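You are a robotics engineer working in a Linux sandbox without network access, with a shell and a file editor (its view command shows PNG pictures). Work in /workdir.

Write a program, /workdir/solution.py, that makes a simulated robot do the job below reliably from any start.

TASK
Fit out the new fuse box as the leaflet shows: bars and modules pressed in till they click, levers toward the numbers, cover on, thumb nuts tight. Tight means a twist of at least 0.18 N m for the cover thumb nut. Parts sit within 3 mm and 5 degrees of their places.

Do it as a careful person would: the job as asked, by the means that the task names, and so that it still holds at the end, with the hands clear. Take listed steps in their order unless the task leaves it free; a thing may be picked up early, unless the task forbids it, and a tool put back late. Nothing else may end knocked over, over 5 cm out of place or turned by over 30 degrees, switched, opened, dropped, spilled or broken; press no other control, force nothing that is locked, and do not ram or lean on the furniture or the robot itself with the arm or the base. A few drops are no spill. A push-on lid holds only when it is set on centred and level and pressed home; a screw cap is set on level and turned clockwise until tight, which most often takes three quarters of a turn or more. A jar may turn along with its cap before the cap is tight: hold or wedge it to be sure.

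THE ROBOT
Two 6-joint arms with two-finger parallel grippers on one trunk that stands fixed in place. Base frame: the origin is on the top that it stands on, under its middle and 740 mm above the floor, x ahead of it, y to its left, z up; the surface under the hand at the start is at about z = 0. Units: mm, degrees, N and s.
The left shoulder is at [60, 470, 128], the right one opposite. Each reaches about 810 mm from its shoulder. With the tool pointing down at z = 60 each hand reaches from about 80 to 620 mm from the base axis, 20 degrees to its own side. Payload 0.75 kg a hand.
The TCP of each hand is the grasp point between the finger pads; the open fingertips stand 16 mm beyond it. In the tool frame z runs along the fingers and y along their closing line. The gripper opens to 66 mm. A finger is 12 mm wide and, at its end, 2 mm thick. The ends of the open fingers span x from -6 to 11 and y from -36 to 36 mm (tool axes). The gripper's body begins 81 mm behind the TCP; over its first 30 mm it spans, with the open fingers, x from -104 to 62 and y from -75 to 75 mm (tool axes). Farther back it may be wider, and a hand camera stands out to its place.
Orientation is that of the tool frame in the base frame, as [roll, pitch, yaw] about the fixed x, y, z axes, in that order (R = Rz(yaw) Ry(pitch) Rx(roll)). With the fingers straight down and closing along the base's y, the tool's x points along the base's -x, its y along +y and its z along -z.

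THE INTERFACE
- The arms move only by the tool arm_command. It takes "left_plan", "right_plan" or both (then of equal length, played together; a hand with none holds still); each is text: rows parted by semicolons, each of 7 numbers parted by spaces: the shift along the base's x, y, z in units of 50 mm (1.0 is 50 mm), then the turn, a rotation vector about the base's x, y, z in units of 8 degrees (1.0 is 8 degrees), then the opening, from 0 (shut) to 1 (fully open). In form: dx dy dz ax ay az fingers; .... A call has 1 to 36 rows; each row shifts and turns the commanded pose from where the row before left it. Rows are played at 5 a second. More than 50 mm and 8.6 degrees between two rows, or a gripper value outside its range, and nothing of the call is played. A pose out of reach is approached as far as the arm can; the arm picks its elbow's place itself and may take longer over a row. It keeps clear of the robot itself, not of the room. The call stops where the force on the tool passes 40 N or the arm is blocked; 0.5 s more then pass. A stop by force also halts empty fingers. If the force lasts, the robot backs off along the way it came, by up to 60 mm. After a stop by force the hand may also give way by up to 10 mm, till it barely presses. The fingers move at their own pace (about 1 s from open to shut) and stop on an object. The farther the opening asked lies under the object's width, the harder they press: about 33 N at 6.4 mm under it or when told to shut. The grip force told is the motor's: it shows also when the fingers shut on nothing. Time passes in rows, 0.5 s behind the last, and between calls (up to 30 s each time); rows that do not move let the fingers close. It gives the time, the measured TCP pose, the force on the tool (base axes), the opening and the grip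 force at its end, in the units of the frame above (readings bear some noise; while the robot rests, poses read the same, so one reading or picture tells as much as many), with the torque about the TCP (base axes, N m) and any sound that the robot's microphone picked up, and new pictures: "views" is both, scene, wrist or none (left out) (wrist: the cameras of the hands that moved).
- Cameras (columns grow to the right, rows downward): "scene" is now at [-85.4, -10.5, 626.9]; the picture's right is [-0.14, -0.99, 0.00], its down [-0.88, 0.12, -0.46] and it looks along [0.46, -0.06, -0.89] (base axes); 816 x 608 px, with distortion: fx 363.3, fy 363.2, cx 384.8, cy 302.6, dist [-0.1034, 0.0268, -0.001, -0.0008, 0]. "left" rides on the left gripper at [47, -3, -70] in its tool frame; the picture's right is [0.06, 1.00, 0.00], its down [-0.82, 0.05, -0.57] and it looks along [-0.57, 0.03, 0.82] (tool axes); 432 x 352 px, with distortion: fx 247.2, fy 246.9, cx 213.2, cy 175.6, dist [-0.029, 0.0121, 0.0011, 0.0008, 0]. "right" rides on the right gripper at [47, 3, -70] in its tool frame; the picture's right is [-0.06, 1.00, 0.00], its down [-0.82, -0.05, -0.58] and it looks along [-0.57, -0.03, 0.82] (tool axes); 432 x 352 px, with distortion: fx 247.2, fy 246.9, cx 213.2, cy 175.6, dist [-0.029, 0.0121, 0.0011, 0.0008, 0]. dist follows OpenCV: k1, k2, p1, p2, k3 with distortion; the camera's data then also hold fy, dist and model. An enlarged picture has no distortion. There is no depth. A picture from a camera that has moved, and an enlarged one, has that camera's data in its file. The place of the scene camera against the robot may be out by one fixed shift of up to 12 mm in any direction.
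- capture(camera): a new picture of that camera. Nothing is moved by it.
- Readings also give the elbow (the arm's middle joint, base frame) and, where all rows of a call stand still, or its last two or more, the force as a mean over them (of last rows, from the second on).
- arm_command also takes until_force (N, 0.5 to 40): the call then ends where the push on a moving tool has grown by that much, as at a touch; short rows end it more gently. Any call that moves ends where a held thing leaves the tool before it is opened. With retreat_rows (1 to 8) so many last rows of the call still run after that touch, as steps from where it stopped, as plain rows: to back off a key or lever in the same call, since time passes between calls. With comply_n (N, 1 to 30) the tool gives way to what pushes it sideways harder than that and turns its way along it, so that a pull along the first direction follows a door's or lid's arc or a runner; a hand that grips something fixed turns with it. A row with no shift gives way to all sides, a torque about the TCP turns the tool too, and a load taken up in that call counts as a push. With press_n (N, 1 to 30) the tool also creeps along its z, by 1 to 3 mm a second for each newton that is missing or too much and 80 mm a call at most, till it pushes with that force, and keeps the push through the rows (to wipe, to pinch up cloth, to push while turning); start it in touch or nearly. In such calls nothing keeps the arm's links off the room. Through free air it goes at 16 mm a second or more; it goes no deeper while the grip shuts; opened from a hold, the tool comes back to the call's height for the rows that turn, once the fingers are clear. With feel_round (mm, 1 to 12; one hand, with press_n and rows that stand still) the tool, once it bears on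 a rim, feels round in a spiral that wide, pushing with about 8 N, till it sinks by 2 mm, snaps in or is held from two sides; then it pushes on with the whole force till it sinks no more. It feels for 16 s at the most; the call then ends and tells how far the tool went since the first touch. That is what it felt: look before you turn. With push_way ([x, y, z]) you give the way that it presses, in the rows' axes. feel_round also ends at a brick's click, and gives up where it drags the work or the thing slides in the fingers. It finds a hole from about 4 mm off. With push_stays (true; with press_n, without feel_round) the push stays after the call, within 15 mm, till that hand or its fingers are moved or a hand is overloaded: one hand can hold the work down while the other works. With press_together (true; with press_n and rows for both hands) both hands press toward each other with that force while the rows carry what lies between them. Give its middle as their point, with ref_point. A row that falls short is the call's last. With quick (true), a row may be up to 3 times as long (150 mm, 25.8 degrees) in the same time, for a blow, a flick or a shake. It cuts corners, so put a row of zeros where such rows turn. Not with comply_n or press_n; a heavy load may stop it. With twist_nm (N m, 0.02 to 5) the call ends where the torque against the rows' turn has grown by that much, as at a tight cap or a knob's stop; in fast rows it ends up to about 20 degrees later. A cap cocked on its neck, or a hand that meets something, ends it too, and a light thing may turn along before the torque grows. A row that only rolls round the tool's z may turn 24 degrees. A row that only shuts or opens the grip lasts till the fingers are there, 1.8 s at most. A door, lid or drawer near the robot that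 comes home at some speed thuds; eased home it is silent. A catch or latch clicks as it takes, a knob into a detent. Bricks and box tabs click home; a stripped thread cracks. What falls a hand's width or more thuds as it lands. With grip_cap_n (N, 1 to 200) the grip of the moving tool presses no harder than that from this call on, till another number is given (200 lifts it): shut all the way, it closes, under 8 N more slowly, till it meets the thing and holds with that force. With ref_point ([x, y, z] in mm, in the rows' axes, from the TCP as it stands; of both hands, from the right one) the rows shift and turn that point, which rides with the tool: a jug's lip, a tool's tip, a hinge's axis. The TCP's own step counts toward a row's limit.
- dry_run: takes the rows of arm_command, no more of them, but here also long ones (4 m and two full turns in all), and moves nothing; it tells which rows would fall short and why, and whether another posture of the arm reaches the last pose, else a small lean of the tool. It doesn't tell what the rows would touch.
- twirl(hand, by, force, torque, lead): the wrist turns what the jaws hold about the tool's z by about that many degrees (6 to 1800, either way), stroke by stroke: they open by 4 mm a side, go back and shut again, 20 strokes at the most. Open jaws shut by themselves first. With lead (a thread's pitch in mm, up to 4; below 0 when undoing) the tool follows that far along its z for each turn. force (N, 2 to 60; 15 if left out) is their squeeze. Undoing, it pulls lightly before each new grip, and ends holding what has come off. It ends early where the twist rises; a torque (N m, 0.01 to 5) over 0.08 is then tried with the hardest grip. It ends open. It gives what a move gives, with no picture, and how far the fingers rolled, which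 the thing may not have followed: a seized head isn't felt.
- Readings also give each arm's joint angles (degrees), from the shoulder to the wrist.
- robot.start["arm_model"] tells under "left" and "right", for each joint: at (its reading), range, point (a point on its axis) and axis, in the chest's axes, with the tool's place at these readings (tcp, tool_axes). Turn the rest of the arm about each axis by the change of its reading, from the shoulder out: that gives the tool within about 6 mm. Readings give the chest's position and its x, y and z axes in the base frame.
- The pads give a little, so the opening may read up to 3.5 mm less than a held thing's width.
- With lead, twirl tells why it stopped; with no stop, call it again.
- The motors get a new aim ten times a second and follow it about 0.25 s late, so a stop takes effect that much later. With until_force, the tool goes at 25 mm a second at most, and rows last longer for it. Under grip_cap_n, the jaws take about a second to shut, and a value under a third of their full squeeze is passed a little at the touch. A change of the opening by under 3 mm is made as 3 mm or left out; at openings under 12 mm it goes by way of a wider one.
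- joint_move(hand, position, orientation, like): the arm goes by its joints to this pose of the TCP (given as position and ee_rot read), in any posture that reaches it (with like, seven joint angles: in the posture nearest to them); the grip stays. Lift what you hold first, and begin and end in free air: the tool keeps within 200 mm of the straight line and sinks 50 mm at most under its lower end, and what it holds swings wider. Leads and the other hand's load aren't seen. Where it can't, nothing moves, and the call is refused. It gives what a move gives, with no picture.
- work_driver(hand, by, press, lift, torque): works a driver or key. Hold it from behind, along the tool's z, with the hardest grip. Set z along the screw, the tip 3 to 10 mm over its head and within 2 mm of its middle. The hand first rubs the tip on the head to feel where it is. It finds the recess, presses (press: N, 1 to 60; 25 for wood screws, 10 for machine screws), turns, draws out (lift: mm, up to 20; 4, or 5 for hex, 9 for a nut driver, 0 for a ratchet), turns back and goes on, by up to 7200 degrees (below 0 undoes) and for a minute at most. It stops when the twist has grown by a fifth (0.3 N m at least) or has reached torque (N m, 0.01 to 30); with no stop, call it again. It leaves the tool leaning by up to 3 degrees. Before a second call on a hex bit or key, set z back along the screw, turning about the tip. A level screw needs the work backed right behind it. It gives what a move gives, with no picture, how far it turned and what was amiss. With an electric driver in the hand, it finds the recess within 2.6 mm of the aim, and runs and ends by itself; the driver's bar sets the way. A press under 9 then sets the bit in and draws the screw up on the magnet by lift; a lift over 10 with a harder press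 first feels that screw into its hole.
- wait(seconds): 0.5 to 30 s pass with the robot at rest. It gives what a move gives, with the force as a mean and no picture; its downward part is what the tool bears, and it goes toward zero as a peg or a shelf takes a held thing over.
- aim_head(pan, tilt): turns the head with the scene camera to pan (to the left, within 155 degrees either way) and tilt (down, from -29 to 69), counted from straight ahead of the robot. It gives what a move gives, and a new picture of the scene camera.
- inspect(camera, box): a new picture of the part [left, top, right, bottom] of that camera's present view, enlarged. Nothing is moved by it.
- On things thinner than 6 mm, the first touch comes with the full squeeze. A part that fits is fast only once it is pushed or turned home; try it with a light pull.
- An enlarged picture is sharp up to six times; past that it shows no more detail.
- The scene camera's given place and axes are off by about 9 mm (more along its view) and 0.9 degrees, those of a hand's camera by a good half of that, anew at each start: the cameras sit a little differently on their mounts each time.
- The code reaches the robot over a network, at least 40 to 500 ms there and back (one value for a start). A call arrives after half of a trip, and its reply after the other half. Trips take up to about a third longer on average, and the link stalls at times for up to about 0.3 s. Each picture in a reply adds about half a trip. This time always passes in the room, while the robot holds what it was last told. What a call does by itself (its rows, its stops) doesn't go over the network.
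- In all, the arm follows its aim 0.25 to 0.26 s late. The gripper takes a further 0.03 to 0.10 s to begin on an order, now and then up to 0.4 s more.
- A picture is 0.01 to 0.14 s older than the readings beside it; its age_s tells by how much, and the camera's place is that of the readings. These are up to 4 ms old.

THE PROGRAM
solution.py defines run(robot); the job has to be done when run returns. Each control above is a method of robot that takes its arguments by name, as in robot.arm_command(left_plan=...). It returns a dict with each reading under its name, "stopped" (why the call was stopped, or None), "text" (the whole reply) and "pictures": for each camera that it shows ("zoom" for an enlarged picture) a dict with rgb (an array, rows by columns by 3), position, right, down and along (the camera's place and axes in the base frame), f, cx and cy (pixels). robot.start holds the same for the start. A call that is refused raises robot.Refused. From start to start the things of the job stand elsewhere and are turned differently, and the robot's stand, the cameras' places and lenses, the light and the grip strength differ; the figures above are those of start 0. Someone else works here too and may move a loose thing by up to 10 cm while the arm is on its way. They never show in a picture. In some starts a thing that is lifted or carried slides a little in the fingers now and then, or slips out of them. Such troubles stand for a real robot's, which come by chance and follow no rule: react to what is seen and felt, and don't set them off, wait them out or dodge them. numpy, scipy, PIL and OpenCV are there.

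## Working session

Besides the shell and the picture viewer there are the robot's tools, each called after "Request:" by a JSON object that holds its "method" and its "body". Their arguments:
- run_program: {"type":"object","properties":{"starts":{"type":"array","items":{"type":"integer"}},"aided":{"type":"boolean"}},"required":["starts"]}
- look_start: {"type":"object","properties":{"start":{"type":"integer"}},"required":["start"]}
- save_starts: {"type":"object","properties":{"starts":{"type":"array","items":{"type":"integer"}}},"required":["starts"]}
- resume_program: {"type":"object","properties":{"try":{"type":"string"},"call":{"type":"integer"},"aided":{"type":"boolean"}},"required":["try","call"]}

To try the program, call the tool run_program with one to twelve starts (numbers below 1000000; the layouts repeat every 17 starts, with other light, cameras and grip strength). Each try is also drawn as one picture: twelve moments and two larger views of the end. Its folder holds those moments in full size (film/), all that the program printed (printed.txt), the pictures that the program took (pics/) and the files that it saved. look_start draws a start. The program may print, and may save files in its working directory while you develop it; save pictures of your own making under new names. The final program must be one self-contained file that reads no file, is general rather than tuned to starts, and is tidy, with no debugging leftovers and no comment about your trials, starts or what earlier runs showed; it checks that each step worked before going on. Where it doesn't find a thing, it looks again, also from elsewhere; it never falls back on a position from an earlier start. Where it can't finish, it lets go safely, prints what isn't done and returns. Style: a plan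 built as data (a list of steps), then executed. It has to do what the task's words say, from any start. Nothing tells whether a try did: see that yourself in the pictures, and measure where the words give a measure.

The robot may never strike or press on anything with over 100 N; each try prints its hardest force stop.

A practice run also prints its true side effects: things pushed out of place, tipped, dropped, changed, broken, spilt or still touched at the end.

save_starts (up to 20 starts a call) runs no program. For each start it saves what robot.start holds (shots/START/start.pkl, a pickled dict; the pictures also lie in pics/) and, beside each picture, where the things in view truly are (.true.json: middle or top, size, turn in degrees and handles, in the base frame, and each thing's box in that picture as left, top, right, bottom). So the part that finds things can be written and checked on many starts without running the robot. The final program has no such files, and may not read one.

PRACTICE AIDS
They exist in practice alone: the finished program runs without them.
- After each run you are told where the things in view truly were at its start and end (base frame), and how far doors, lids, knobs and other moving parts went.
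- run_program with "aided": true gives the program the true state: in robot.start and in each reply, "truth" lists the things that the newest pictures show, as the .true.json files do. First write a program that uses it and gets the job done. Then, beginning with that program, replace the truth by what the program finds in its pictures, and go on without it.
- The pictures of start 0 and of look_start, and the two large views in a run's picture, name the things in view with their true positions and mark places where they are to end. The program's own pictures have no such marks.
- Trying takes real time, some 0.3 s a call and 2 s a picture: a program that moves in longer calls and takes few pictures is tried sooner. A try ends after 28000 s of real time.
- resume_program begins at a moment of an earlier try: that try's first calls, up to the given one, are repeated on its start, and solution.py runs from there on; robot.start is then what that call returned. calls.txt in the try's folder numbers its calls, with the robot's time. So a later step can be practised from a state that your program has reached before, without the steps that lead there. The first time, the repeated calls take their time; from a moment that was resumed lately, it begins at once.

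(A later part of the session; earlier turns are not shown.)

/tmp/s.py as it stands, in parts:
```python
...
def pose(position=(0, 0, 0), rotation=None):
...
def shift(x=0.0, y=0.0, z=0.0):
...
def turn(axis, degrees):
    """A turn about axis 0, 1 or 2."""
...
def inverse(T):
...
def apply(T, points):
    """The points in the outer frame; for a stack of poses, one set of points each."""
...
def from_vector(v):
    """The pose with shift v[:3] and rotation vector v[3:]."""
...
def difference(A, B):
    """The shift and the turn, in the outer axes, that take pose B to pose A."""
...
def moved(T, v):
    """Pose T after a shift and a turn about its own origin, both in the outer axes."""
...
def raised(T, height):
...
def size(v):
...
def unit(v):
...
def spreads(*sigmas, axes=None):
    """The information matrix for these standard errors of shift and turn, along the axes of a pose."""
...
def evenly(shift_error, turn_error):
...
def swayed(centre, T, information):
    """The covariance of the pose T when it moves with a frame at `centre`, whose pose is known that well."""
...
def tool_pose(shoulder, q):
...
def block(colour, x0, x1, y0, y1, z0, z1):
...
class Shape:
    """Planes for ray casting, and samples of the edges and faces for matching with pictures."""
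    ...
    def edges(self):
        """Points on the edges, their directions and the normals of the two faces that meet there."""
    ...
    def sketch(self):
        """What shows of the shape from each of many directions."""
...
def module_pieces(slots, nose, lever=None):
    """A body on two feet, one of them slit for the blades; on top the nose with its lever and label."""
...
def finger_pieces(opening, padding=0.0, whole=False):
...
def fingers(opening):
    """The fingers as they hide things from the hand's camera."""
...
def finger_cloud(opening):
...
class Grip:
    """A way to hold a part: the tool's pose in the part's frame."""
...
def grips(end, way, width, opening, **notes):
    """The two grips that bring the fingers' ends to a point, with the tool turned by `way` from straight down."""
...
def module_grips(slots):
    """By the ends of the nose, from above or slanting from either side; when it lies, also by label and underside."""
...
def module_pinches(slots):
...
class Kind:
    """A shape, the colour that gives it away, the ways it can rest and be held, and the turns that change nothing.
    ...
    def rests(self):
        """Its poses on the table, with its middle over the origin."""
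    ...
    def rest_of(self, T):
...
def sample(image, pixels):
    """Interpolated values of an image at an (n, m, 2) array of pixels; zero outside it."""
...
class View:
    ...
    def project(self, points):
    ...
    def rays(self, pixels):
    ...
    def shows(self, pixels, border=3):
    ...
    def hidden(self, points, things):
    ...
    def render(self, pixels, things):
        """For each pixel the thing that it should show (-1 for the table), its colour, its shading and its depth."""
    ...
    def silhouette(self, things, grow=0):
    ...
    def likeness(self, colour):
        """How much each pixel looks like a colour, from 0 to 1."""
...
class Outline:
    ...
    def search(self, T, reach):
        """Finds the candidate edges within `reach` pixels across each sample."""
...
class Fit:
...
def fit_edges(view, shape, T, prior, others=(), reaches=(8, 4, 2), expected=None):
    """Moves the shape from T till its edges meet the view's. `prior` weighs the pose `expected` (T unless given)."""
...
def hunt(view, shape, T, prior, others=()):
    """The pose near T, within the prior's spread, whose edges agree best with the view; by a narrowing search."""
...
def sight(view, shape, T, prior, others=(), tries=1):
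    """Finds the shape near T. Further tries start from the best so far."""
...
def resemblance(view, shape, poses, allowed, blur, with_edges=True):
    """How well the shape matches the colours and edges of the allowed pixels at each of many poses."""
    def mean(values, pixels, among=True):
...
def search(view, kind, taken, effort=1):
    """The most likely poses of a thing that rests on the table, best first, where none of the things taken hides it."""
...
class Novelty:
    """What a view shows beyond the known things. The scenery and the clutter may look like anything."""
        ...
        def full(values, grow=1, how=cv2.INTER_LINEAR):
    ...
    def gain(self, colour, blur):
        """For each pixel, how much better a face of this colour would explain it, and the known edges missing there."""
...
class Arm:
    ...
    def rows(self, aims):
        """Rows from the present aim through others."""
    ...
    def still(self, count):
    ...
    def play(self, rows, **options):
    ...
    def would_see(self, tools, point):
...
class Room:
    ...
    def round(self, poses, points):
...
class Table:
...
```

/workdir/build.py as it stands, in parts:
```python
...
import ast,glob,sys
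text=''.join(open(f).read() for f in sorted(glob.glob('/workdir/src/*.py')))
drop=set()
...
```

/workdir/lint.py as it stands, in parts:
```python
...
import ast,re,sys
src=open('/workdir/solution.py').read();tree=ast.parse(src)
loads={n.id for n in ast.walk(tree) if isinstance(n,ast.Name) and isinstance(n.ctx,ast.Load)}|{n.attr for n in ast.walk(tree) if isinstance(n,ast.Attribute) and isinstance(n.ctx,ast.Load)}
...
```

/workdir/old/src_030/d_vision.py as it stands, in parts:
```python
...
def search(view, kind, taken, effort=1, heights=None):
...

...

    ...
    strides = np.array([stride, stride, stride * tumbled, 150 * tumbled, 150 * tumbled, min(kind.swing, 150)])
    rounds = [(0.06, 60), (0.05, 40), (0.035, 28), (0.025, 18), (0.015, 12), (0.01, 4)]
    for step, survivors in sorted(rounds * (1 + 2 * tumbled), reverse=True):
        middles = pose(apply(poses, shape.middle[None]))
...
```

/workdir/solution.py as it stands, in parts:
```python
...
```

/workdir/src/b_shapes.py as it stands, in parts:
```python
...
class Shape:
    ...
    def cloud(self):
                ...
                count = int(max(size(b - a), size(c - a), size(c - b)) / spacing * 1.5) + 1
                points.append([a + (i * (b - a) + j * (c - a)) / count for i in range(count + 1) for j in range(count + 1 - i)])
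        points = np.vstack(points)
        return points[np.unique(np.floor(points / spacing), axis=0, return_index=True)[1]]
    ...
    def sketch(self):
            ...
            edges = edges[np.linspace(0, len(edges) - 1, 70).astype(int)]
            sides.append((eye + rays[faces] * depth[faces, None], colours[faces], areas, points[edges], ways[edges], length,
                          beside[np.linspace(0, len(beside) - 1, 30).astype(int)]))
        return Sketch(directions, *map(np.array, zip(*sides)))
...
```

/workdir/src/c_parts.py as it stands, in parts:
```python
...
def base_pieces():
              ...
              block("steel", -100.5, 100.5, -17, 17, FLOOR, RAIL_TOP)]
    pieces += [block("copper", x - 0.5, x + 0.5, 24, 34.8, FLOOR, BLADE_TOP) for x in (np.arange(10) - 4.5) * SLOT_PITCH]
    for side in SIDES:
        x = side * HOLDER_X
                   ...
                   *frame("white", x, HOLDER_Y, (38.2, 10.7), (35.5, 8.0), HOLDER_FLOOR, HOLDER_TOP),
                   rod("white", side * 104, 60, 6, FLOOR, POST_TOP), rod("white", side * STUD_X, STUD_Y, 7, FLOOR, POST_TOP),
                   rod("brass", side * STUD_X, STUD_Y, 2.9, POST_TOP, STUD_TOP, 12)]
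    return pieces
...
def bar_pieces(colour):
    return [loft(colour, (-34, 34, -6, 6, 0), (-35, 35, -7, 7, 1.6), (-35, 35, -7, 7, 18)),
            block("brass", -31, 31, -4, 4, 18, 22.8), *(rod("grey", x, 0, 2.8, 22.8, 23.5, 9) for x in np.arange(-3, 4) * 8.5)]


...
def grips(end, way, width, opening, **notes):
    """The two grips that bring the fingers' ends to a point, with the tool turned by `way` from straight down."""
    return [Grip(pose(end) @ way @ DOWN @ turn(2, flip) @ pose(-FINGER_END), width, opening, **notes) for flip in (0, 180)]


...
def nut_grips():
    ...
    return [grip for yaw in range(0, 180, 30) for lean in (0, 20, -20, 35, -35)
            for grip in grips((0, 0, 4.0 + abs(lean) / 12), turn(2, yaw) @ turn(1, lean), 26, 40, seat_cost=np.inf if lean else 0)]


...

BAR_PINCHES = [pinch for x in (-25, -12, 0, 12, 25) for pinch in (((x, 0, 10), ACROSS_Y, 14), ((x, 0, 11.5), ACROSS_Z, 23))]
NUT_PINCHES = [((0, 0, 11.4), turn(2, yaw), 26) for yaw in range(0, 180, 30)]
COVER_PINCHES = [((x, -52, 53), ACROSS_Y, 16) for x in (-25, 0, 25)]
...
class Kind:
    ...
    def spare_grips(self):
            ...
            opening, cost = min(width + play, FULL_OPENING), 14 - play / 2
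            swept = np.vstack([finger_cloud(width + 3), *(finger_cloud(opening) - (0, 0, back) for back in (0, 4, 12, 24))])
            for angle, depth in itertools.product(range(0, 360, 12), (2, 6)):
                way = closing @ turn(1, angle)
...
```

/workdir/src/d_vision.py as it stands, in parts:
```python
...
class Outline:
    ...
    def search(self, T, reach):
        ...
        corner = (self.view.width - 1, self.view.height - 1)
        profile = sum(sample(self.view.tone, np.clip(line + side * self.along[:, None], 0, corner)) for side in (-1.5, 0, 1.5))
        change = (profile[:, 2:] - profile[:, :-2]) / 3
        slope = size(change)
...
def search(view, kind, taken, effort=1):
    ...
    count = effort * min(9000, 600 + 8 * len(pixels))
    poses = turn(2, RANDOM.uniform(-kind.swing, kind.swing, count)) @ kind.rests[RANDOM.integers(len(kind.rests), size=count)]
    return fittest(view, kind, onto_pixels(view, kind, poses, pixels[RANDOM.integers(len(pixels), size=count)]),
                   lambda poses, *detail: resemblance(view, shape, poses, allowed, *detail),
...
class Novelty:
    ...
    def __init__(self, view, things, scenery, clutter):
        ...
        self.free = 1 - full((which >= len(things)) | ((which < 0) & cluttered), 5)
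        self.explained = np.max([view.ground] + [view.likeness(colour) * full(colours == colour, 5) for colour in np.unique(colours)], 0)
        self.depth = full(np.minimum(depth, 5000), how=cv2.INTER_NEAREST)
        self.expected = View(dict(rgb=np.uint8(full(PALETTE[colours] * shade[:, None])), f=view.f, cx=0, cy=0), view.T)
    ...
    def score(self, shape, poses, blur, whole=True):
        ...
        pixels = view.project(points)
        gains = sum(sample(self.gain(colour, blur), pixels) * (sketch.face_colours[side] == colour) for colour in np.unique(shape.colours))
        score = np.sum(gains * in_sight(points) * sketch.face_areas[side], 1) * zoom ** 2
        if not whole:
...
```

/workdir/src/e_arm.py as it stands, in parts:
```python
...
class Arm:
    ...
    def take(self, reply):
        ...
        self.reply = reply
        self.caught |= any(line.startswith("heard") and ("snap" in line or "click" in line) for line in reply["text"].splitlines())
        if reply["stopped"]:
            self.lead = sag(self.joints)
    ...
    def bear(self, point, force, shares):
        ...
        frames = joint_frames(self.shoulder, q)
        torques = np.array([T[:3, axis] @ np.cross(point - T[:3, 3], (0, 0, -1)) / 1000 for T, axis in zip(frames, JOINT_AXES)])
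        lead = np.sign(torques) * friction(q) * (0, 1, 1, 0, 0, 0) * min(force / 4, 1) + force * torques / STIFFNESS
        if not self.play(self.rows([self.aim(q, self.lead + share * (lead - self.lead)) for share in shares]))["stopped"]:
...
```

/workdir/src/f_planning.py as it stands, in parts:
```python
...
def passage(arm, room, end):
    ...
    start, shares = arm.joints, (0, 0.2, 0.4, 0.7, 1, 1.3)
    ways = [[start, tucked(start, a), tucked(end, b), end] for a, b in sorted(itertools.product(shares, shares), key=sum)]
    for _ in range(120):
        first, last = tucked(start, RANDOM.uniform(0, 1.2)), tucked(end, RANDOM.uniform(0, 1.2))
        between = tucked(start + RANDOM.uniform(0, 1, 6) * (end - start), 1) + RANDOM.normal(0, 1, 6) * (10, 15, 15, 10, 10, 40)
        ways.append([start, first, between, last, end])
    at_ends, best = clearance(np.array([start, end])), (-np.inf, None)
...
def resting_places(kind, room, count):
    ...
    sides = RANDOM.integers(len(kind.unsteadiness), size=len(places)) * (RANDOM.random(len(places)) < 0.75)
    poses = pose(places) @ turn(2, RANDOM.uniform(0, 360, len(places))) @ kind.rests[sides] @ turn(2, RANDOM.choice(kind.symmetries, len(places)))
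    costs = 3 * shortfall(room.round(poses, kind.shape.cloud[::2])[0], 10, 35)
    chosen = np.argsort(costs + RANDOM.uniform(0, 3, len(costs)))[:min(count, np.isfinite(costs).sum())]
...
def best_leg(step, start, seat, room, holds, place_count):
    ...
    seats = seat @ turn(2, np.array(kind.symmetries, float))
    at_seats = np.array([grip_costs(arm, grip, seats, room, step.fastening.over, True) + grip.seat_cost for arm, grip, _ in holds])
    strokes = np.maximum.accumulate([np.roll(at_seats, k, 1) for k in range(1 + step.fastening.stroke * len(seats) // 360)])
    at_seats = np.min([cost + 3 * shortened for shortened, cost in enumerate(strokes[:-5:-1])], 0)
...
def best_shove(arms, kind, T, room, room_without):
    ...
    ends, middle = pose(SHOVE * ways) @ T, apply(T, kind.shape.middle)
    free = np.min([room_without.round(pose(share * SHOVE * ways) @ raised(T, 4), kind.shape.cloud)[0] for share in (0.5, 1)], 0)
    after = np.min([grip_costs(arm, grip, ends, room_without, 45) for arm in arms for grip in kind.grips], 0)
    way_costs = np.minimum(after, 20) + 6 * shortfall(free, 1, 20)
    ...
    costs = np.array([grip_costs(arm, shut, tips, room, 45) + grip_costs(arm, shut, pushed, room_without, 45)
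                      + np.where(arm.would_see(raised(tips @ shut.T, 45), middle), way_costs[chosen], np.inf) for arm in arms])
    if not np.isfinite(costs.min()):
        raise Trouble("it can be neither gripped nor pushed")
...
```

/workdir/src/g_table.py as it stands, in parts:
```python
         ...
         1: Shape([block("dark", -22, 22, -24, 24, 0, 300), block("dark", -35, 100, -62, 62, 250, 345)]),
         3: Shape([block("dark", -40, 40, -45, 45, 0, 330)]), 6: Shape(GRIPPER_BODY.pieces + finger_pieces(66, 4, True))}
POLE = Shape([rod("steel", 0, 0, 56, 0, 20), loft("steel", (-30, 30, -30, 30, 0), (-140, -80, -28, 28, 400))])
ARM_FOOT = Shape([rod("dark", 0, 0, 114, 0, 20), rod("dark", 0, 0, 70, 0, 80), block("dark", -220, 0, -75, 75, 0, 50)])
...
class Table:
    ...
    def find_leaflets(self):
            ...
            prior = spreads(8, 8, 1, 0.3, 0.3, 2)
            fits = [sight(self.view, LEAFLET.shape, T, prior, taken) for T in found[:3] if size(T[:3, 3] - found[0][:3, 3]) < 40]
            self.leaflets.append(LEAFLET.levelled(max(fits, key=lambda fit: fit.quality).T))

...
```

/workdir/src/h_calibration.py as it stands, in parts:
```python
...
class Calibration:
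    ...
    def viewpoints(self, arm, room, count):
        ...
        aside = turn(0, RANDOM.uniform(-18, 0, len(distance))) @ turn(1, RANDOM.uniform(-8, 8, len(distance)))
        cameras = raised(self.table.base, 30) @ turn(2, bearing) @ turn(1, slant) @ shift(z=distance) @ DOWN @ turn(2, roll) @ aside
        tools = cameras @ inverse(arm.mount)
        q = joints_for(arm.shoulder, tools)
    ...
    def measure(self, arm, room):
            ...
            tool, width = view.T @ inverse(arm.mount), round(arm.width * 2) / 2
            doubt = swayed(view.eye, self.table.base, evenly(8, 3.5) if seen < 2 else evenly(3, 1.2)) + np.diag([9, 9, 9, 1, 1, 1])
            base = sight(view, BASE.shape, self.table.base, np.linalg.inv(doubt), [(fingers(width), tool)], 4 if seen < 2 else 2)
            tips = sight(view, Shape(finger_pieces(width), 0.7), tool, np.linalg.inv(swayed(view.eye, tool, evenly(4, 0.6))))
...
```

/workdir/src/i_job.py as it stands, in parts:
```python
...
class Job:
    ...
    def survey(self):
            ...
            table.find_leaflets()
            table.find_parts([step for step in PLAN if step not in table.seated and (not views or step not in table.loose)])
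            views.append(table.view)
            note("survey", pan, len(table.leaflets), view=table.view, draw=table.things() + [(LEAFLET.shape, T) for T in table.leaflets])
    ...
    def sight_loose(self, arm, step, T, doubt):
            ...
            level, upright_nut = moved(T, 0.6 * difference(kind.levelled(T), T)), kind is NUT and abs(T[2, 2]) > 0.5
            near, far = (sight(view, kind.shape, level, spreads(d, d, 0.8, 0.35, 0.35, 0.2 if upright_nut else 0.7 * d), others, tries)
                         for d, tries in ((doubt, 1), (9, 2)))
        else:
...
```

```bash
cd /workdir; cat > wrap.py <<'EOF'
import glob
R={}
def r(key,text): R[key]=text
r('b:90','''                points.append([a + (i * (b - a) + j * (c - a)) / count
                               for i in range(count + 1) for j in range(count + 1 - i)])''')
r('b:139','''            hits_per_point = np.bincount(colours[hit])[colours[faces]] / np.bincount(colours[faces])[colours[faces]]
            areas = np.prod(np.ptp(flat, axis=0)) / len(rays) * hits_per_point''')
r('b:147','''            sides.append((eye + rays[faces] * depth[faces, None], colours[faces], areas,
                          points[edges], ways[edges], length,''')
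r('c:18','''    pieces += [block("copper", x - 0.5, x + 0.5, 24, 34.8, FLOOR, BLADE_TOP)
               for x in (np.arange(10) - 4.5) * SLOT_PITCH]''')
r('c:23','''                   rod("white", side * 104, 60, 6, FLOOR, POST_TOP),
                   rod("white", side * STUD_X, STUD_Y, 7, FLOOR, POST_TOP),''')
r('c:44','''            block("brass", -31, 31, -4, 4, 18, 22.8),
            *(rod("grey", x, 0, 2.8, 22.8, 23.5, 9) for x in np.arange(-3, 4) * 8.5)]''')
r('c:103','''    return [Grip(pose(end) @ way @ DOWN @ turn(2, flip) @ pose(-FINGER_END), width, opening, **notes)
            for flip in (0, 180)]''')
r('c:140','''            for grip in grips((0, 0, 4.0 + abs(lean) / 12), turn(2, yaw) @ turn(1, lean), 26, 40,
                              seat_cost=np.inf if lean else 0)]''')
r('c:161','''BAR_PINCHES = [pinch for x in (-25, -12, 0, 12, 25)
               for pinch in (((x, 0, 10), ACROSS_Y, 14), ((x, 0, 11.5), ACROSS_Z, 23))]''')
r('c:187','''            swept = np.vstack([finger_cloud(width + 3),
                               *(finger_cloud(opening) - (0, 0, back) for back in (0, 4, 12, 24))])''')
r('c:207','''        yaw = np.degrees(np.arctan2(between[1, 0] - between[0, 1], between[0, 0] + between[1, 1]))
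        level = turn(2, yaw) @ self.rest_of(T)''')
r('c:220','''    shape = Shape(module_pieces(slots, nose, lever), 1.5)
    return Kind(shape, nose, sides, (0, 0, 0), module_grips(slots), module_pinches(slots))''')
r('d:183','''        profile = sum(sample(self.view.tone, np.clip(line + side * self.along[:, None], 0, corner))
                      for side in (-1.5, 0, 1.5))''')
r('d:250','''        scatter = RANDOM.standard_normal((320, 16)) / 8 @ (best - best.mean(0))
        moves = np.vstack([best, np.repeat(best, 20, 0) + scatter])''')
r('d:267','''            edges = points, outline.ways, shape.edges[2][outline.index]
            twin.edges = tuple(values[weight > 0.35] for values in edges)''')
r('d:303','''        start = hunt(view, shape, best.T, prior * (1, 3)[attempt % 2], others)
        fit = fit_edges(view, shape, start, prior, others, (4, 2, 2), T)''')
r('d:324','''    ways = shape.sketch.edge_ways[side] @ poses[:, :3, :3].swapaxes(1, 2)
    x, y = np.moveaxis(unit(view.project(points + ways) - pixels), -1, 0)''')
r('d:380','''    rounds = [(0.06, 60), (0.05, 40), (0.035, 28), (0.025, 18), (0.015, 12), (0.01, 4)]
    for step, survivors in np.repeat(rounds, repeats, 0):''')
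r('d:398','''    poses = turn(2, RANDOM.uniform(-kind.swing, kind.swing, count))
    poses = poses @ kind.rests[RANDOM.integers(len(kind.rests), size=count)]''')
r('d:409','''EDGE_WIDTH, EDGE_PAR = 8.0, 0.3  # an edge counts like a strip of colour that wide, by how far it is above par''')
r('d:417','''            values = np.float32(values).reshape(*grid.shape[:2], -1)
            values = cv2.resize(values, (view.width, view.height), interpolation=how)''')
r('d:422','''        parts = [view.render(part, things + scenery) for part in np.array_split(pixels, 8)]
        which, colours, shade, depth = map(np.concatenate, zip(*parts))''')
r('d:426','''        self.explained = np.max([view.ground] + [view.likeness(colour) * full(colours == colour, 5)
                                                 for colour in np.unique(colours)], 0)''')
r('d:454','''            ahead = sample(self.depth, view.project(points)) - (points - view.eye) @ view.T[:3, 2]
            return np.clip(ahead / 8 + 2, 0, 1)''')
r('d:459','''        gains = sum(sample(self.gain(colour, blur), pixels) * (sketch.face_colours[side] == colour)
                    for colour in np.unique(shape.colours))''')
r('d:472','''        drawn = RANDOM.choice(len(chances), count, p=chances / chances.sum())
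        pixels = np.column_stack(np.divmod(drawn, view.width)[::-1])''')
r('d:474','''        tilts = RANDOM.standard_normal((count, 6)) * (0, 0, 0, 1, 1, 0) * RANDOM.choice((2, 6, 15, 35), (count, 1))
        poses = moved(poses, tilts)''')
r('e:74','''        self.caught |= any(line.startswith("heard") and ("snap" in line or "click" in line)
                           for line in reply["text"].splitlines())''')
r('e:86','''        steps = difference(poses[1:], poses[:-1]) / (50, 50, 50, 8, 8, 8)
        return self.still(len(steps)) + np.c_[steps, np.zeros(len(steps))]''')
r('e:133','''        torques = np.array([T[:3, axis] @ np.cross(point - T[:3, 3], (0, 0, -1)) / 1000
                            for T, axis in zip(frames, JOINT_AXES)])''')
r('e:135','''        aims = [self.aim(q, self.lead + share * (lead - self.lead)) for share in shares]
        if not self.play(self.rows(aims))["stopped"]:''')
r('e:153','''        """A view from the hand's camera, and the joint angles read with it. Later readings are matched to it."""''')
r('f:74','''    ways = [[start, tucked(start, a), tucked(end, b), end]
            for a, b in sorted(itertools.product(shares, shares), key=sum)]''')
r('f:77','''        between = tucked(start + RANDOM.uniform(0, 1, 6) * (end - start), 1)
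        between += RANDOM.normal(0, 1, 6) * (10, 15, 15, 10, 10, 40)''')
r('f:141','''    poses = pose(places) @ turn(2, RANDOM.uniform(0, 360, len(places))) @ kind.rests[sides]
    poses = poses @ turn(2, RANDOM.choice(kind.symmetries, len(places)))''')
r('f:151','''    at_seats = np.array([grip_costs(arm, grip, seats, room, step.fastening.over, True) + grip.seat_cost
                         for arm, grip, _ in holds])''')
r('f:152','''    swept = range(1 + step.fastening.stroke * len(seats) // 360)
    strokes = np.maximum.accumulate([np.roll(at_seats, k, 1) for k in swept])''')
r('f:170','''    holds = [(arm, grip, 0.0) for arm, grip in itertools.product(arms, step.kind.grips)]
    return best_leg(step, seat, seat, room, holds, 0)''')
r('f:200','''    free = np.min([room_without.round(pose(share * SHOVE * ways) @ raised(T, 4), kind.shape.cloud)[0]
                   for share in (0.5, 1)], 0)''')
r('f:203','''    rear = ((points - middle) @ ways.T).min(0)[:, None]
    behind = np.r_[middle[:2], points[:, 2].min() + 5] + ways * (rear - SHOVE_GAP)''')
r('f:204','''    chosen = RANDOM.integers(len(ways), size=6000)
    bearing, lean, roll = RANDOM.uniform(0, (360, 40, 360), (len(chosen), 3)).T''')
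r('f:208','''                      + np.where(arm.would_see(raised(tips @ shut.T, 45), middle), way_costs[chosen], np.inf)
                      for arm in arms])''')
r('g:11','''         3: Shape([block("dark", -40, 40, -45, 45, 0, 330)]),
         6: Shape(GRIPPER_BODY.pieces + finger_pieces(66, 4, True))}''')
r('g:66','''            bent = flat * (1 + lens["dist"][0] * radial + lens["dist"][1] * radial ** 2)
            pixels = bent * lens["f"] + (lens["cx"], lens["cy"])''')
r('g:105','''        likely, _ = Novelty(self.view, known, scenery, self.clutter).search(kind, 1)
        for T in [*likely, self.base @ pose(-kind.shape.middle)]:''')
r('g:135','''            unmoved = (step in scores and hint is not None
                       and size(apply(self.loose[step], middle) - apply(hint, middle)) < 6)''')
r('g:163','''            allowed = np.float32(~self.view.silhouette(taken))
            if not found or resemblance(self.view, LEAFLET.shape, found[0][None], allowed, 1.5) < 0.24:''')
r('g:166','''            fits = [sight(self.view, LEAFLET.shape, T, prior, taken)
                    for T in found[:3] if size(T[:3, 3] - found[0][:3, 3]) < 40]''')
r('g:176','''            other = cv2.morphologyEx(other, cv2.MORPH_OPEN, np.ones((2, 2)))
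            other = cv2.morphologyEx(other, cv2.MORPH_CLOSE, np.ones((7, 7)))''')
r('g:196','''    framed, uncovered = view.shows(view.project(points)).mean(), np.mean(~view.hidden(points, others))
    shown = min(1.0, framed / 0.85) ** 2 * min(1.0, uncovered / 0.4)''')
r('h:30','''        self.table.base = self.base @ shift(*values[:2]) @ turn(2, values[2])
        self.table.correction = from_vector(values[3:9])''')
r('h:32','''            arm.offsets, arm.mount = own[:6], moved(arm.read_mount, own[6:12])
            arm.shoulder = SHOULDERS[arm.hand] + own[12:]''')
r('h:43','''                camera = tool_pose(seen.arm.shoulder, seen.stated + seen.arm.offsets) @ seen.arm.mount
                expected = inverse(camera) @ self.table.base''')
r('h:57','''        cameras = raised(self.table.base, 30) @ turn(2, bearing) @ turn(1, slant) @ shift(z=distance)
        cameras = cameras @ DOWN @ turn(2, roll) @ aside''')
r('h:75','''            doubt = swayed(view.eye, self.table.base, evenly(8, 3.5) if seen < 2 else evenly(3, 1.2))
            prior = np.linalg.inv(doubt + np.diag([9, 9, 9, 1, 1, 1]))''')
r('h:76','''            base = sight(view, BASE.shape, self.table.base, prior, [(fingers(width), tool)], 4 if seen < 2 else 2)''')
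r('h:77','''            prior = np.linalg.inv(swayed(view.eye, tool, evenly(4, 0.6)))
            tips = sight(view, Shape(finger_pieces(width), 0.7), tool, prior)''')
r('i:74','''            table.find_parts([step for step in PLAN
                              if step not in table.seated and (not views or step not in table.loose)])''')
r('i:81','''        """Has the head find the base and the loose parts anew. Afresh, it forgets this part's place and the clutter."""''')
r('i:130','''            near, far = (sight(view, kind.shape, level, spreads(d, d, 0.8, 0.35, 0.35, 0.2 if upright_nut else 0.7 * d),
                               others, tries)''')
r('i:260','''        """The base's pose as the hand's camera sees it. It stands on the table, so its height and tilt are known."""''')
r('i:267','''            wide = sight(view, table.box, expected, spreads(5, 5, 1.2, 0.3, 0.3, 2), others, 2)
            fit = max(fit, wide, key=lambda fit: fit.quality)''')
r('i:352','''            nut = self.seen_base @ shift(*off[:3]) @ seat
            press = 2.0 if off[2] > load.step.fastening.resting - 1 else 0.5''')
r('i:406','''            tilt = difference(inverse(self.seen_base) @ arm.tool @ arm.load.in_hand, seat)[4]
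            aside -= way.dodge * np.clip(tilt, -1, 1)''')
for f in sorted(glob.glob('/workdir/src/*.py')):
    k=f.split('/')[-1][0];L=open(f).read().split('\n')
    for i in range(len(L)):
        if f'{k}:{i+1}' in R: assert len(L[i])>120;L[i]=R[f'{k}:{i+1}']
    open(f,'w').write('\n'.join(L))
EOF
python wrap.py; rm wrap.py
python - <<'EOF'
import sys;sys.path.insert(0,'/workdir')
from ed import *
sub('b','''points[edges], ways[edges], length,
                          beside[np.linspace(0, len(beside) - 1, 30).astype(int)]))''','''points[edges], ways[edges], length, beside[np.linspace(0, len(beside) - 1, 30).astype(int)]))''')
sub('i','''                               others, tries)
                         for d, tries in ((doubt, 1), (9, 2)))''','''                               others, tries) for d, tries in ((doubt, 1), (9, 2)))''')
EOF
python build.py; python lint.py 120
```

```text
2276 lines; longest 120
unused def run 2265
unused def click_in 2125
unused def lay_on 2138
unused def screw_on 2151
```

```bash
cd /workdir; cp dev_full.py solution.py
```

```text
(no output)
```

Request:
{"method": "run_program", "body": {"starts": [141,147,133,134,135], "aided": true}}

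```text
start 141: the program ran to its end; ended at 1465 s after 962 calls; force stops 0; side effects: none; picture: runs/039_start141/film.png
truly, at the start (base frame, mm): fuse box base middle [204.0, 68.0, 42.0], turned -174.0 degrees; fuse box cover middle [330.0, 384.0, 31.0], turned -172.0 degrees; neutral terminal bar middle [419.0, 49.0, 7.0], turned 162.0 degrees; earth terminal bar middle [543.0, 399.0, 7.0], turned -128.0 degrees; main switch middle [416.0, -50.0, 37.0], turned -103.0 degrees; earth leakage switch middle [314.0, -401.0, 18.0], turned -19.0 degrees; circuit breaker middle [151.0, -123.0, 37.0], turned -84.0 degrees; circuit breaker middle [284.0, -82.0, 37.0], turned -113.0 degrees; circuit breaker middle [187.0, -225.0, 37.0], turned -95.0 degrees; circuit breaker middle [298.0, -165.0, 37.0], turned -53.0 degrees; circuit breaker middle [177.0, -300.0, 37.0], turned -60.0 degrees; blank module middle [436.0, -286.0, 9.0], turned -143.0 degrees; cover thumb nut middle [337.0, -238.0, 9.0], turned 15.0 degrees; cover thumb nut middle [389.0, 239.0, 9.0], turned 123.0 degrees; fuse box leaflet middle [594.0, 100.0, 133.0], turned -89.0 degrees; line cleat middle [370.0, 525.0, 13.0], turned -84.0 degrees
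truly, at the end (base frame, mm): fuse box base middle [204.0, 68.0, 42.0], turned -174.0 degrees; fuse box cover middle [205.0, 68.0, 62.0], turned -175.0 degrees; neutral terminal bar middle [256.0, 12.0, 48.0], turned 6.0 degrees; earth terminal bar middle [165.0, 2.0, 48.0], turned 6.0 degrees; main switch middle [276.0, 75.0, 61.0], turned -174.0 degrees; earth leakage switch middle [240.0, 72.0, 61.0], turned -174.0 degrees; circuit breaker middle [213.0, 69.0, 61.0], turned -174.0 degrees; circuit breaker middle [196.0, 67.0, 62.0], turned -174.0 degrees; circuit breaker middle [178.0, 66.0, 62.0], turned -175.0 degrees; circuit breaker middle [160.0, 64.0, 61.0], turned -175.0 degrees; circuit breaker middle [142.0, 63.0, 62.0], turned -174.0 degrees; blank module middle [124.0, 60.0, 57.0], turned -175.0 degrees; cover thumb nut middle [296.0, 138.0, 83.0], turned 38.0 degrees; cover thumb nut middle [101.0, 118.0, 83.0], turned 66.0 degrees; gearbox leaflet middle [509.0, -675.0, 133.0], turned -90.0 degrees; gearbox thumb nut middle [270.0, -652.0, 53.0], turned -90.0 degrees
DONE cpu 150 real 2098

start 147: the program ran to its end; ended at 1933 s after 1090 calls; force stops 0; side effects: none; picture: runs/039_start147/film.png
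truly, at the start (base frame, mm): fuse box base middle [263.0, -1.0, 42.0], turned 83.0 degrees; fuse box cover middle [299.0, 276.0, 31.0], turned 174.0 degrees; neutral terminal bar middle [494.0, 257.0, 7.0], turned -70.0 degrees; earth terminal bar middle [596.0, 271.0, 7.0], turned 160.0 degrees; main switch middle [387.0, -296.0, 18.0], turned -111.0 degrees; earth leakage switch middle [543.0, -351.0, 18.0], turned -50.0 degrees; circuit breaker middle [271.0, -323.0, 37.0], turned -100.0 degrees; circuit breaker middle [168.0, -221.0, 37.0], turned -102.0 degrees; circuit breaker middle [372.0, -461.0, 37.0], turned -117.0 degrees; circuit breaker middle [332.0, -177.0, 37.0], turned -84.0 degrees; circuit breaker middle [134.0, -360.0, 37.0], turned -113.0 degrees; blank module middle [236.0, -454.0, 9.0], turned 49.0 degrees; cover thumb nut middle [446.0, 44.0, 9.0], turned 120.0 degrees; cover thumb nut middle [432.0, -196.0, 9.0], turned -113.0 degrees; fuse box leaflet middle [596.0, -18.0, 133.0], turned -90.0 degrees; line cleat middle [370.0, 425.0, 13.0], turned -84.0 degrees
truly, at the end (base frame, mm): fuse box base middle [263.0, 0.0, 42.0], turned 83.0 degrees; fuse box cover middle [263.0, -1.0, 62.0], turned 83.0 degrees; neutral terminal bar middle [196.0, -39.0, 48.0], turned 83.0 degrees; earth terminal bar middle [207.0, 52.0, 48.0], turned 83.0 degrees; main switch middle [254.0, -72.0, 61.0], turned 83.0 degrees; earth leakage switch middle [259.0, -36.0, 61.0], turned 84.0 degrees; circuit breaker middle [262.0, -10.0, 61.0], turned 84.0 degrees; circuit breaker middle [264.0, 8.0, 61.0], turned 83.0 degrees; circuit breaker middle [266.0, 26.0, 61.0], turned 83.0 degrees; circuit breaker middle [268.0, 45.0, 61.0], turned 83.0 degrees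; circuit breaker middle [270.0, 63.0, 61.0], turned 84.0 degrees; blank module middle [272.0, 81.0, 57.0], turned 84.0 degrees; cover thumb nut middle [334.0, 90.0, 83.0], turned -127.0 degrees; cover thumb nut middle [311.0, -105.0, 83.0], turned 161.0 degrees; wing nut middle [380.0, 525.0, 11.0], turned -98.0 degrees; wing nut middle [440.0, 570.0, 11.0], turned -70.0 degrees
DONE cpu 217 real 2543

start 133: the program ran to its end; ended at 1573 s after 983 calls; force stops 0; side effects: none; picture: runs/039_start133/film.png
truly, at the start (base frame, mm): fuse box base middle [263.0, -30.0, 42.0], turned -88.0 degrees; fuse box cover middle [225.0, 258.0, 31.0], turned -84.0 degrees; neutral terminal bar middle [399.0, 320.0, 7.0], turned 138.0 degrees; earth terminal bar middle [405.0, 167.0, 7.0], turned 98.0 degrees; main switch middle [515.0, -284.0, 18.0], turned 0.0 degrees; earth leakage switch middle [399.0, -468.0, 18.0], turned 1.0 degrees; circuit breaker middle [164.0, -336.0, 37.0], turned -74.0 degrees; circuit breaker middle [214.0, -209.0, 37.0], turned -69.0 degrees; circuit breaker middle [244.0, -435.0, 37.0], turned -68.0 degrees; circuit breaker middle [289.0, -325.0, 37.0], turned -108.0 degrees; circuit breaker middle [266.0, -375.0, 37.0], turned -90.0 degrees; blank module middle [422.0, -308.0, 9.0], turned -175.0 degrees; cover thumb nut middle [439.0, 4.0, 9.0], turned 30.0 degrees; cover thumb nut middle [365.0, 246.0, 9.0], turned 90.0 degrees; fuse box leaflet middle [589.0, -5.0, 133.0], turned -90.0 degrees; stripped gear middle [220.0, -560.0, 10.0], turned -90.0 degrees
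truly, at the end (base frame, mm): fuse box base middle [263.0, -31.0, 42.0], turned -88.0 degrees; fuse box cover middle [263.0, -30.0, 62.0], turned -88.0 degrees; neutral terminal bar middle [323.0, 18.0, 48.0], turned -88.0 degrees; earth terminal bar middle [326.0, -74.0, 48.0], turned 92.0 degrees; main switch middle [260.0, 41.0, 61.0], turned -88.0 degrees; earth leakage switch middle [262.0, 5.0, 61.0], turned -88.0 degrees; circuit breaker middle [263.0, -22.0, 61.0], turned -88.0 degrees; circuit breaker middle [263.0, -40.0, 61.0], turned -88.0 degrees; circuit breaker middle [264.0, -58.0, 61.0], turned -88.0 degrees; circuit breaker middle [264.0, -76.0, 61.0], turned -88.0 degrees; circuit breaker middle [265.0, -94.0, 61.0], turned -88.0 degrees; blank module middle [266.0, -112.0, 58.0], turned -88.0 degrees; cover thumb nut middle [200.0, 65.0, 83.0], turned -107.0 degrees; cover thumb nut middle [206.0, -131.0, 83.0], turned 46.0 degrees; wing nut middle [380.0, 525.0, 11.0], turned -98.0 degrees; wing nut middle [440.0, 570.0, 11.0], turned -70.0 degrees
DONE cpu 154 real 2160

start 134: the program ran to its end; ended at 1932 s after 1243 calls; force stops 0; side effects: none; picture: runs/039_start134/film.png
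truly, at the start (base frame, mm): fuse box base middle [201.0, -41.0, 42.0], turned 73.0 degrees; fuse box cover middle [133.0, 258.0, 31.0], turned -6.0 degrees; neutral terminal bar middle [597.0, 275.0, 7.0], turned 40.0 degrees; earth terminal bar middle [395.0, 253.0, 7.0], turned 38.0 degrees; main switch middle [525.0, -375.0, 18.0], turned -86.0 degrees; earth leakage switch middle [416.0, -233.0, 18.0], turned 78.0 degrees; circuit breaker middle [267.0, -326.0, 37.0], turned -110.0 degrees; circuit breaker middle [282.0, -232.0, 37.0], turned -86.0 degrees; circuit breaker middle [280.0, -421.0, 37.0], turned -100.0 degrees; circuit breaker middle [299.0, -275.0, 37.0], turned -85.0 degrees; circuit breaker middle [369.0, -363.0, 37.0], turned -115.0 degrees; blank module middle [100.0, -273.0, 9.0], turned -164.0 degrees; cover thumb nut middle [397.0, -66.0, 9.0], turned -91.0 degrees; cover thumb nut middle [396.0, -9.0, 9.0], turned -170.0 degrees; stripped gear middle [220.0, -560.0, 10.0], turned -90.0 degrees; fuse box leaflet middle [587.0, -2.0, 133.0], turned -91.0 degrees
truly, at the end (base frame, mm): fuse box base middle [202.0, -42.0, 42.0], turned 73.0 degrees; fuse box cover middle [201.0, -42.0, 62.0], turned 73.0 degrees; earth terminal bar middle [157.0, 20.0, 48.0], turned 73.0 degrees; main switch middle [180.0, -111.0, 61.0], turned 73.0 degrees; earth leakage switch middle [191.0, -77.0, 61.0], turned 73.0 degrees; circuit breaker middle [199.0, -51.0, 61.0], turned 72.0 degrees; circuit breaker middle [204.0, -33.0, 61.0], turned 73.0 degrees; circuit breaker middle [210.0, -16.0, 61.0], turned 73.0 degrees; circuit breaker middle [215.0, 1.0, 61.0], turned 73.0 degrees; circuit breaker middle [220.0, 18.0, 61.0], turned 73.0 degrees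; blank module middle [226.0, 35.0, 57.0], turned 73.0 degrees; cover thumb nut middle [230.0, -153.0, 84.0], turned 92.0 degrees; cover thumb nut middle [288.0, 34.0, 83.0], turned 18.0 degrees; wing nut middle [380.0, 525.0, 11.0], turned -98.0 degrees; wing nut middle [440.0, 570.0, 11.0], turned -70.0 degrees; wing nut middle [380.0, 600.0, 11.0], turned -78.0 degrees
DONE cpu 253 real 2675

start 135: the program ran to its end; ended at 1662 s after 946 calls; force stops 0; side effects: none; picture: runs/039_start135/film.png
truly, at the start (base frame, mm): fuse box base middle [286.0, -107.0, 42.0], turned -89.0 degrees; fuse box cover middle [256.0, 198.0, 31.0], turned -117.0 degrees; neutral terminal bar middle [453.0, 271.0, 7.0], turned -29.0 degrees; earth terminal bar middle [431.0, 192.0, 7.0], turned -112.0 degrees; main switch middle [354.0, -551.0, 18.0], turned -109.0 degrees; earth leakage switch middle [546.0, -467.0, 18.0], turned 18.0 degrees; circuit breaker middle [233.0, -371.0, 37.0], turned -87.0 degrees; circuit breaker middle [193.0, -286.0, 37.0], turned -86.0 degrees; circuit breaker middle [218.0, -486.0, 37.0], turned -93.0 degrees; circuit breaker middle [317.0, -317.0, 37.0], turned -82.0 degrees; circuit breaker middle [214.0, -436.0, 37.0], turned -100.0 degrees; blank module middle [351.0, -413.0, 9.0], turned 13.0 degrees; cover thumb nut middle [436.0, 32.0, 9.0], turned -167.0 degrees; cover thumb nut middle [419.0, -328.0, 9.0], turned 142.0 degrees; stripped gear middle [220.0, -610.0, 10.0], turned -90.0 degrees; fuse box leaflet middle [571.0, -63.0, 133.0], turned -90.0 degrees
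truly, at the end (base frame, mm): fuse box base middle [286.0, -108.0, 42.0], turned -89.0 degrees; fuse box cover middle [286.0, -108.0, 62.0], turned -89.0 degrees; neutral terminal bar middle [347.0, -61.0, 48.0], turned -89.0 degrees; main switch middle [286.0, -36.0, 61.0], turned -90.0 degrees; earth leakage switch middle [286.0, -72.0, 61.0], turned -90.0 degrees; circuit breaker middle [286.0, -99.0, 61.0], turned -89.0 degrees; circuit breaker middle [286.0, -117.0, 61.0], turned -89.0 degrees; circuit breaker middle [286.0, -134.0, 61.0], turned -89.0 degrees; circuit breaker middle [287.0, -153.0, 61.0], turned -89.0 degrees; circuit breaker middle [287.0, -170.0, 62.0], turned -89.0 degrees; blank module middle [287.0, -189.0, 57.0], turned -89.0 degrees; cover thumb nut middle [225.0, -10.0, 83.0], turned -41.0 degrees; cover thumb nut middle [227.0, -206.0, 83.0], turned -22.0 degrees; wing nut middle [380.0, 550.0, 11.0], turned -78.0 degrees; wing nut middle [440.0, 520.0, 11.0], turned -70.0 degrees; wing nut middle [380.0, 475.0, 11.0], turned -98.0 degrees
DONE cpu 153 real 2203
```

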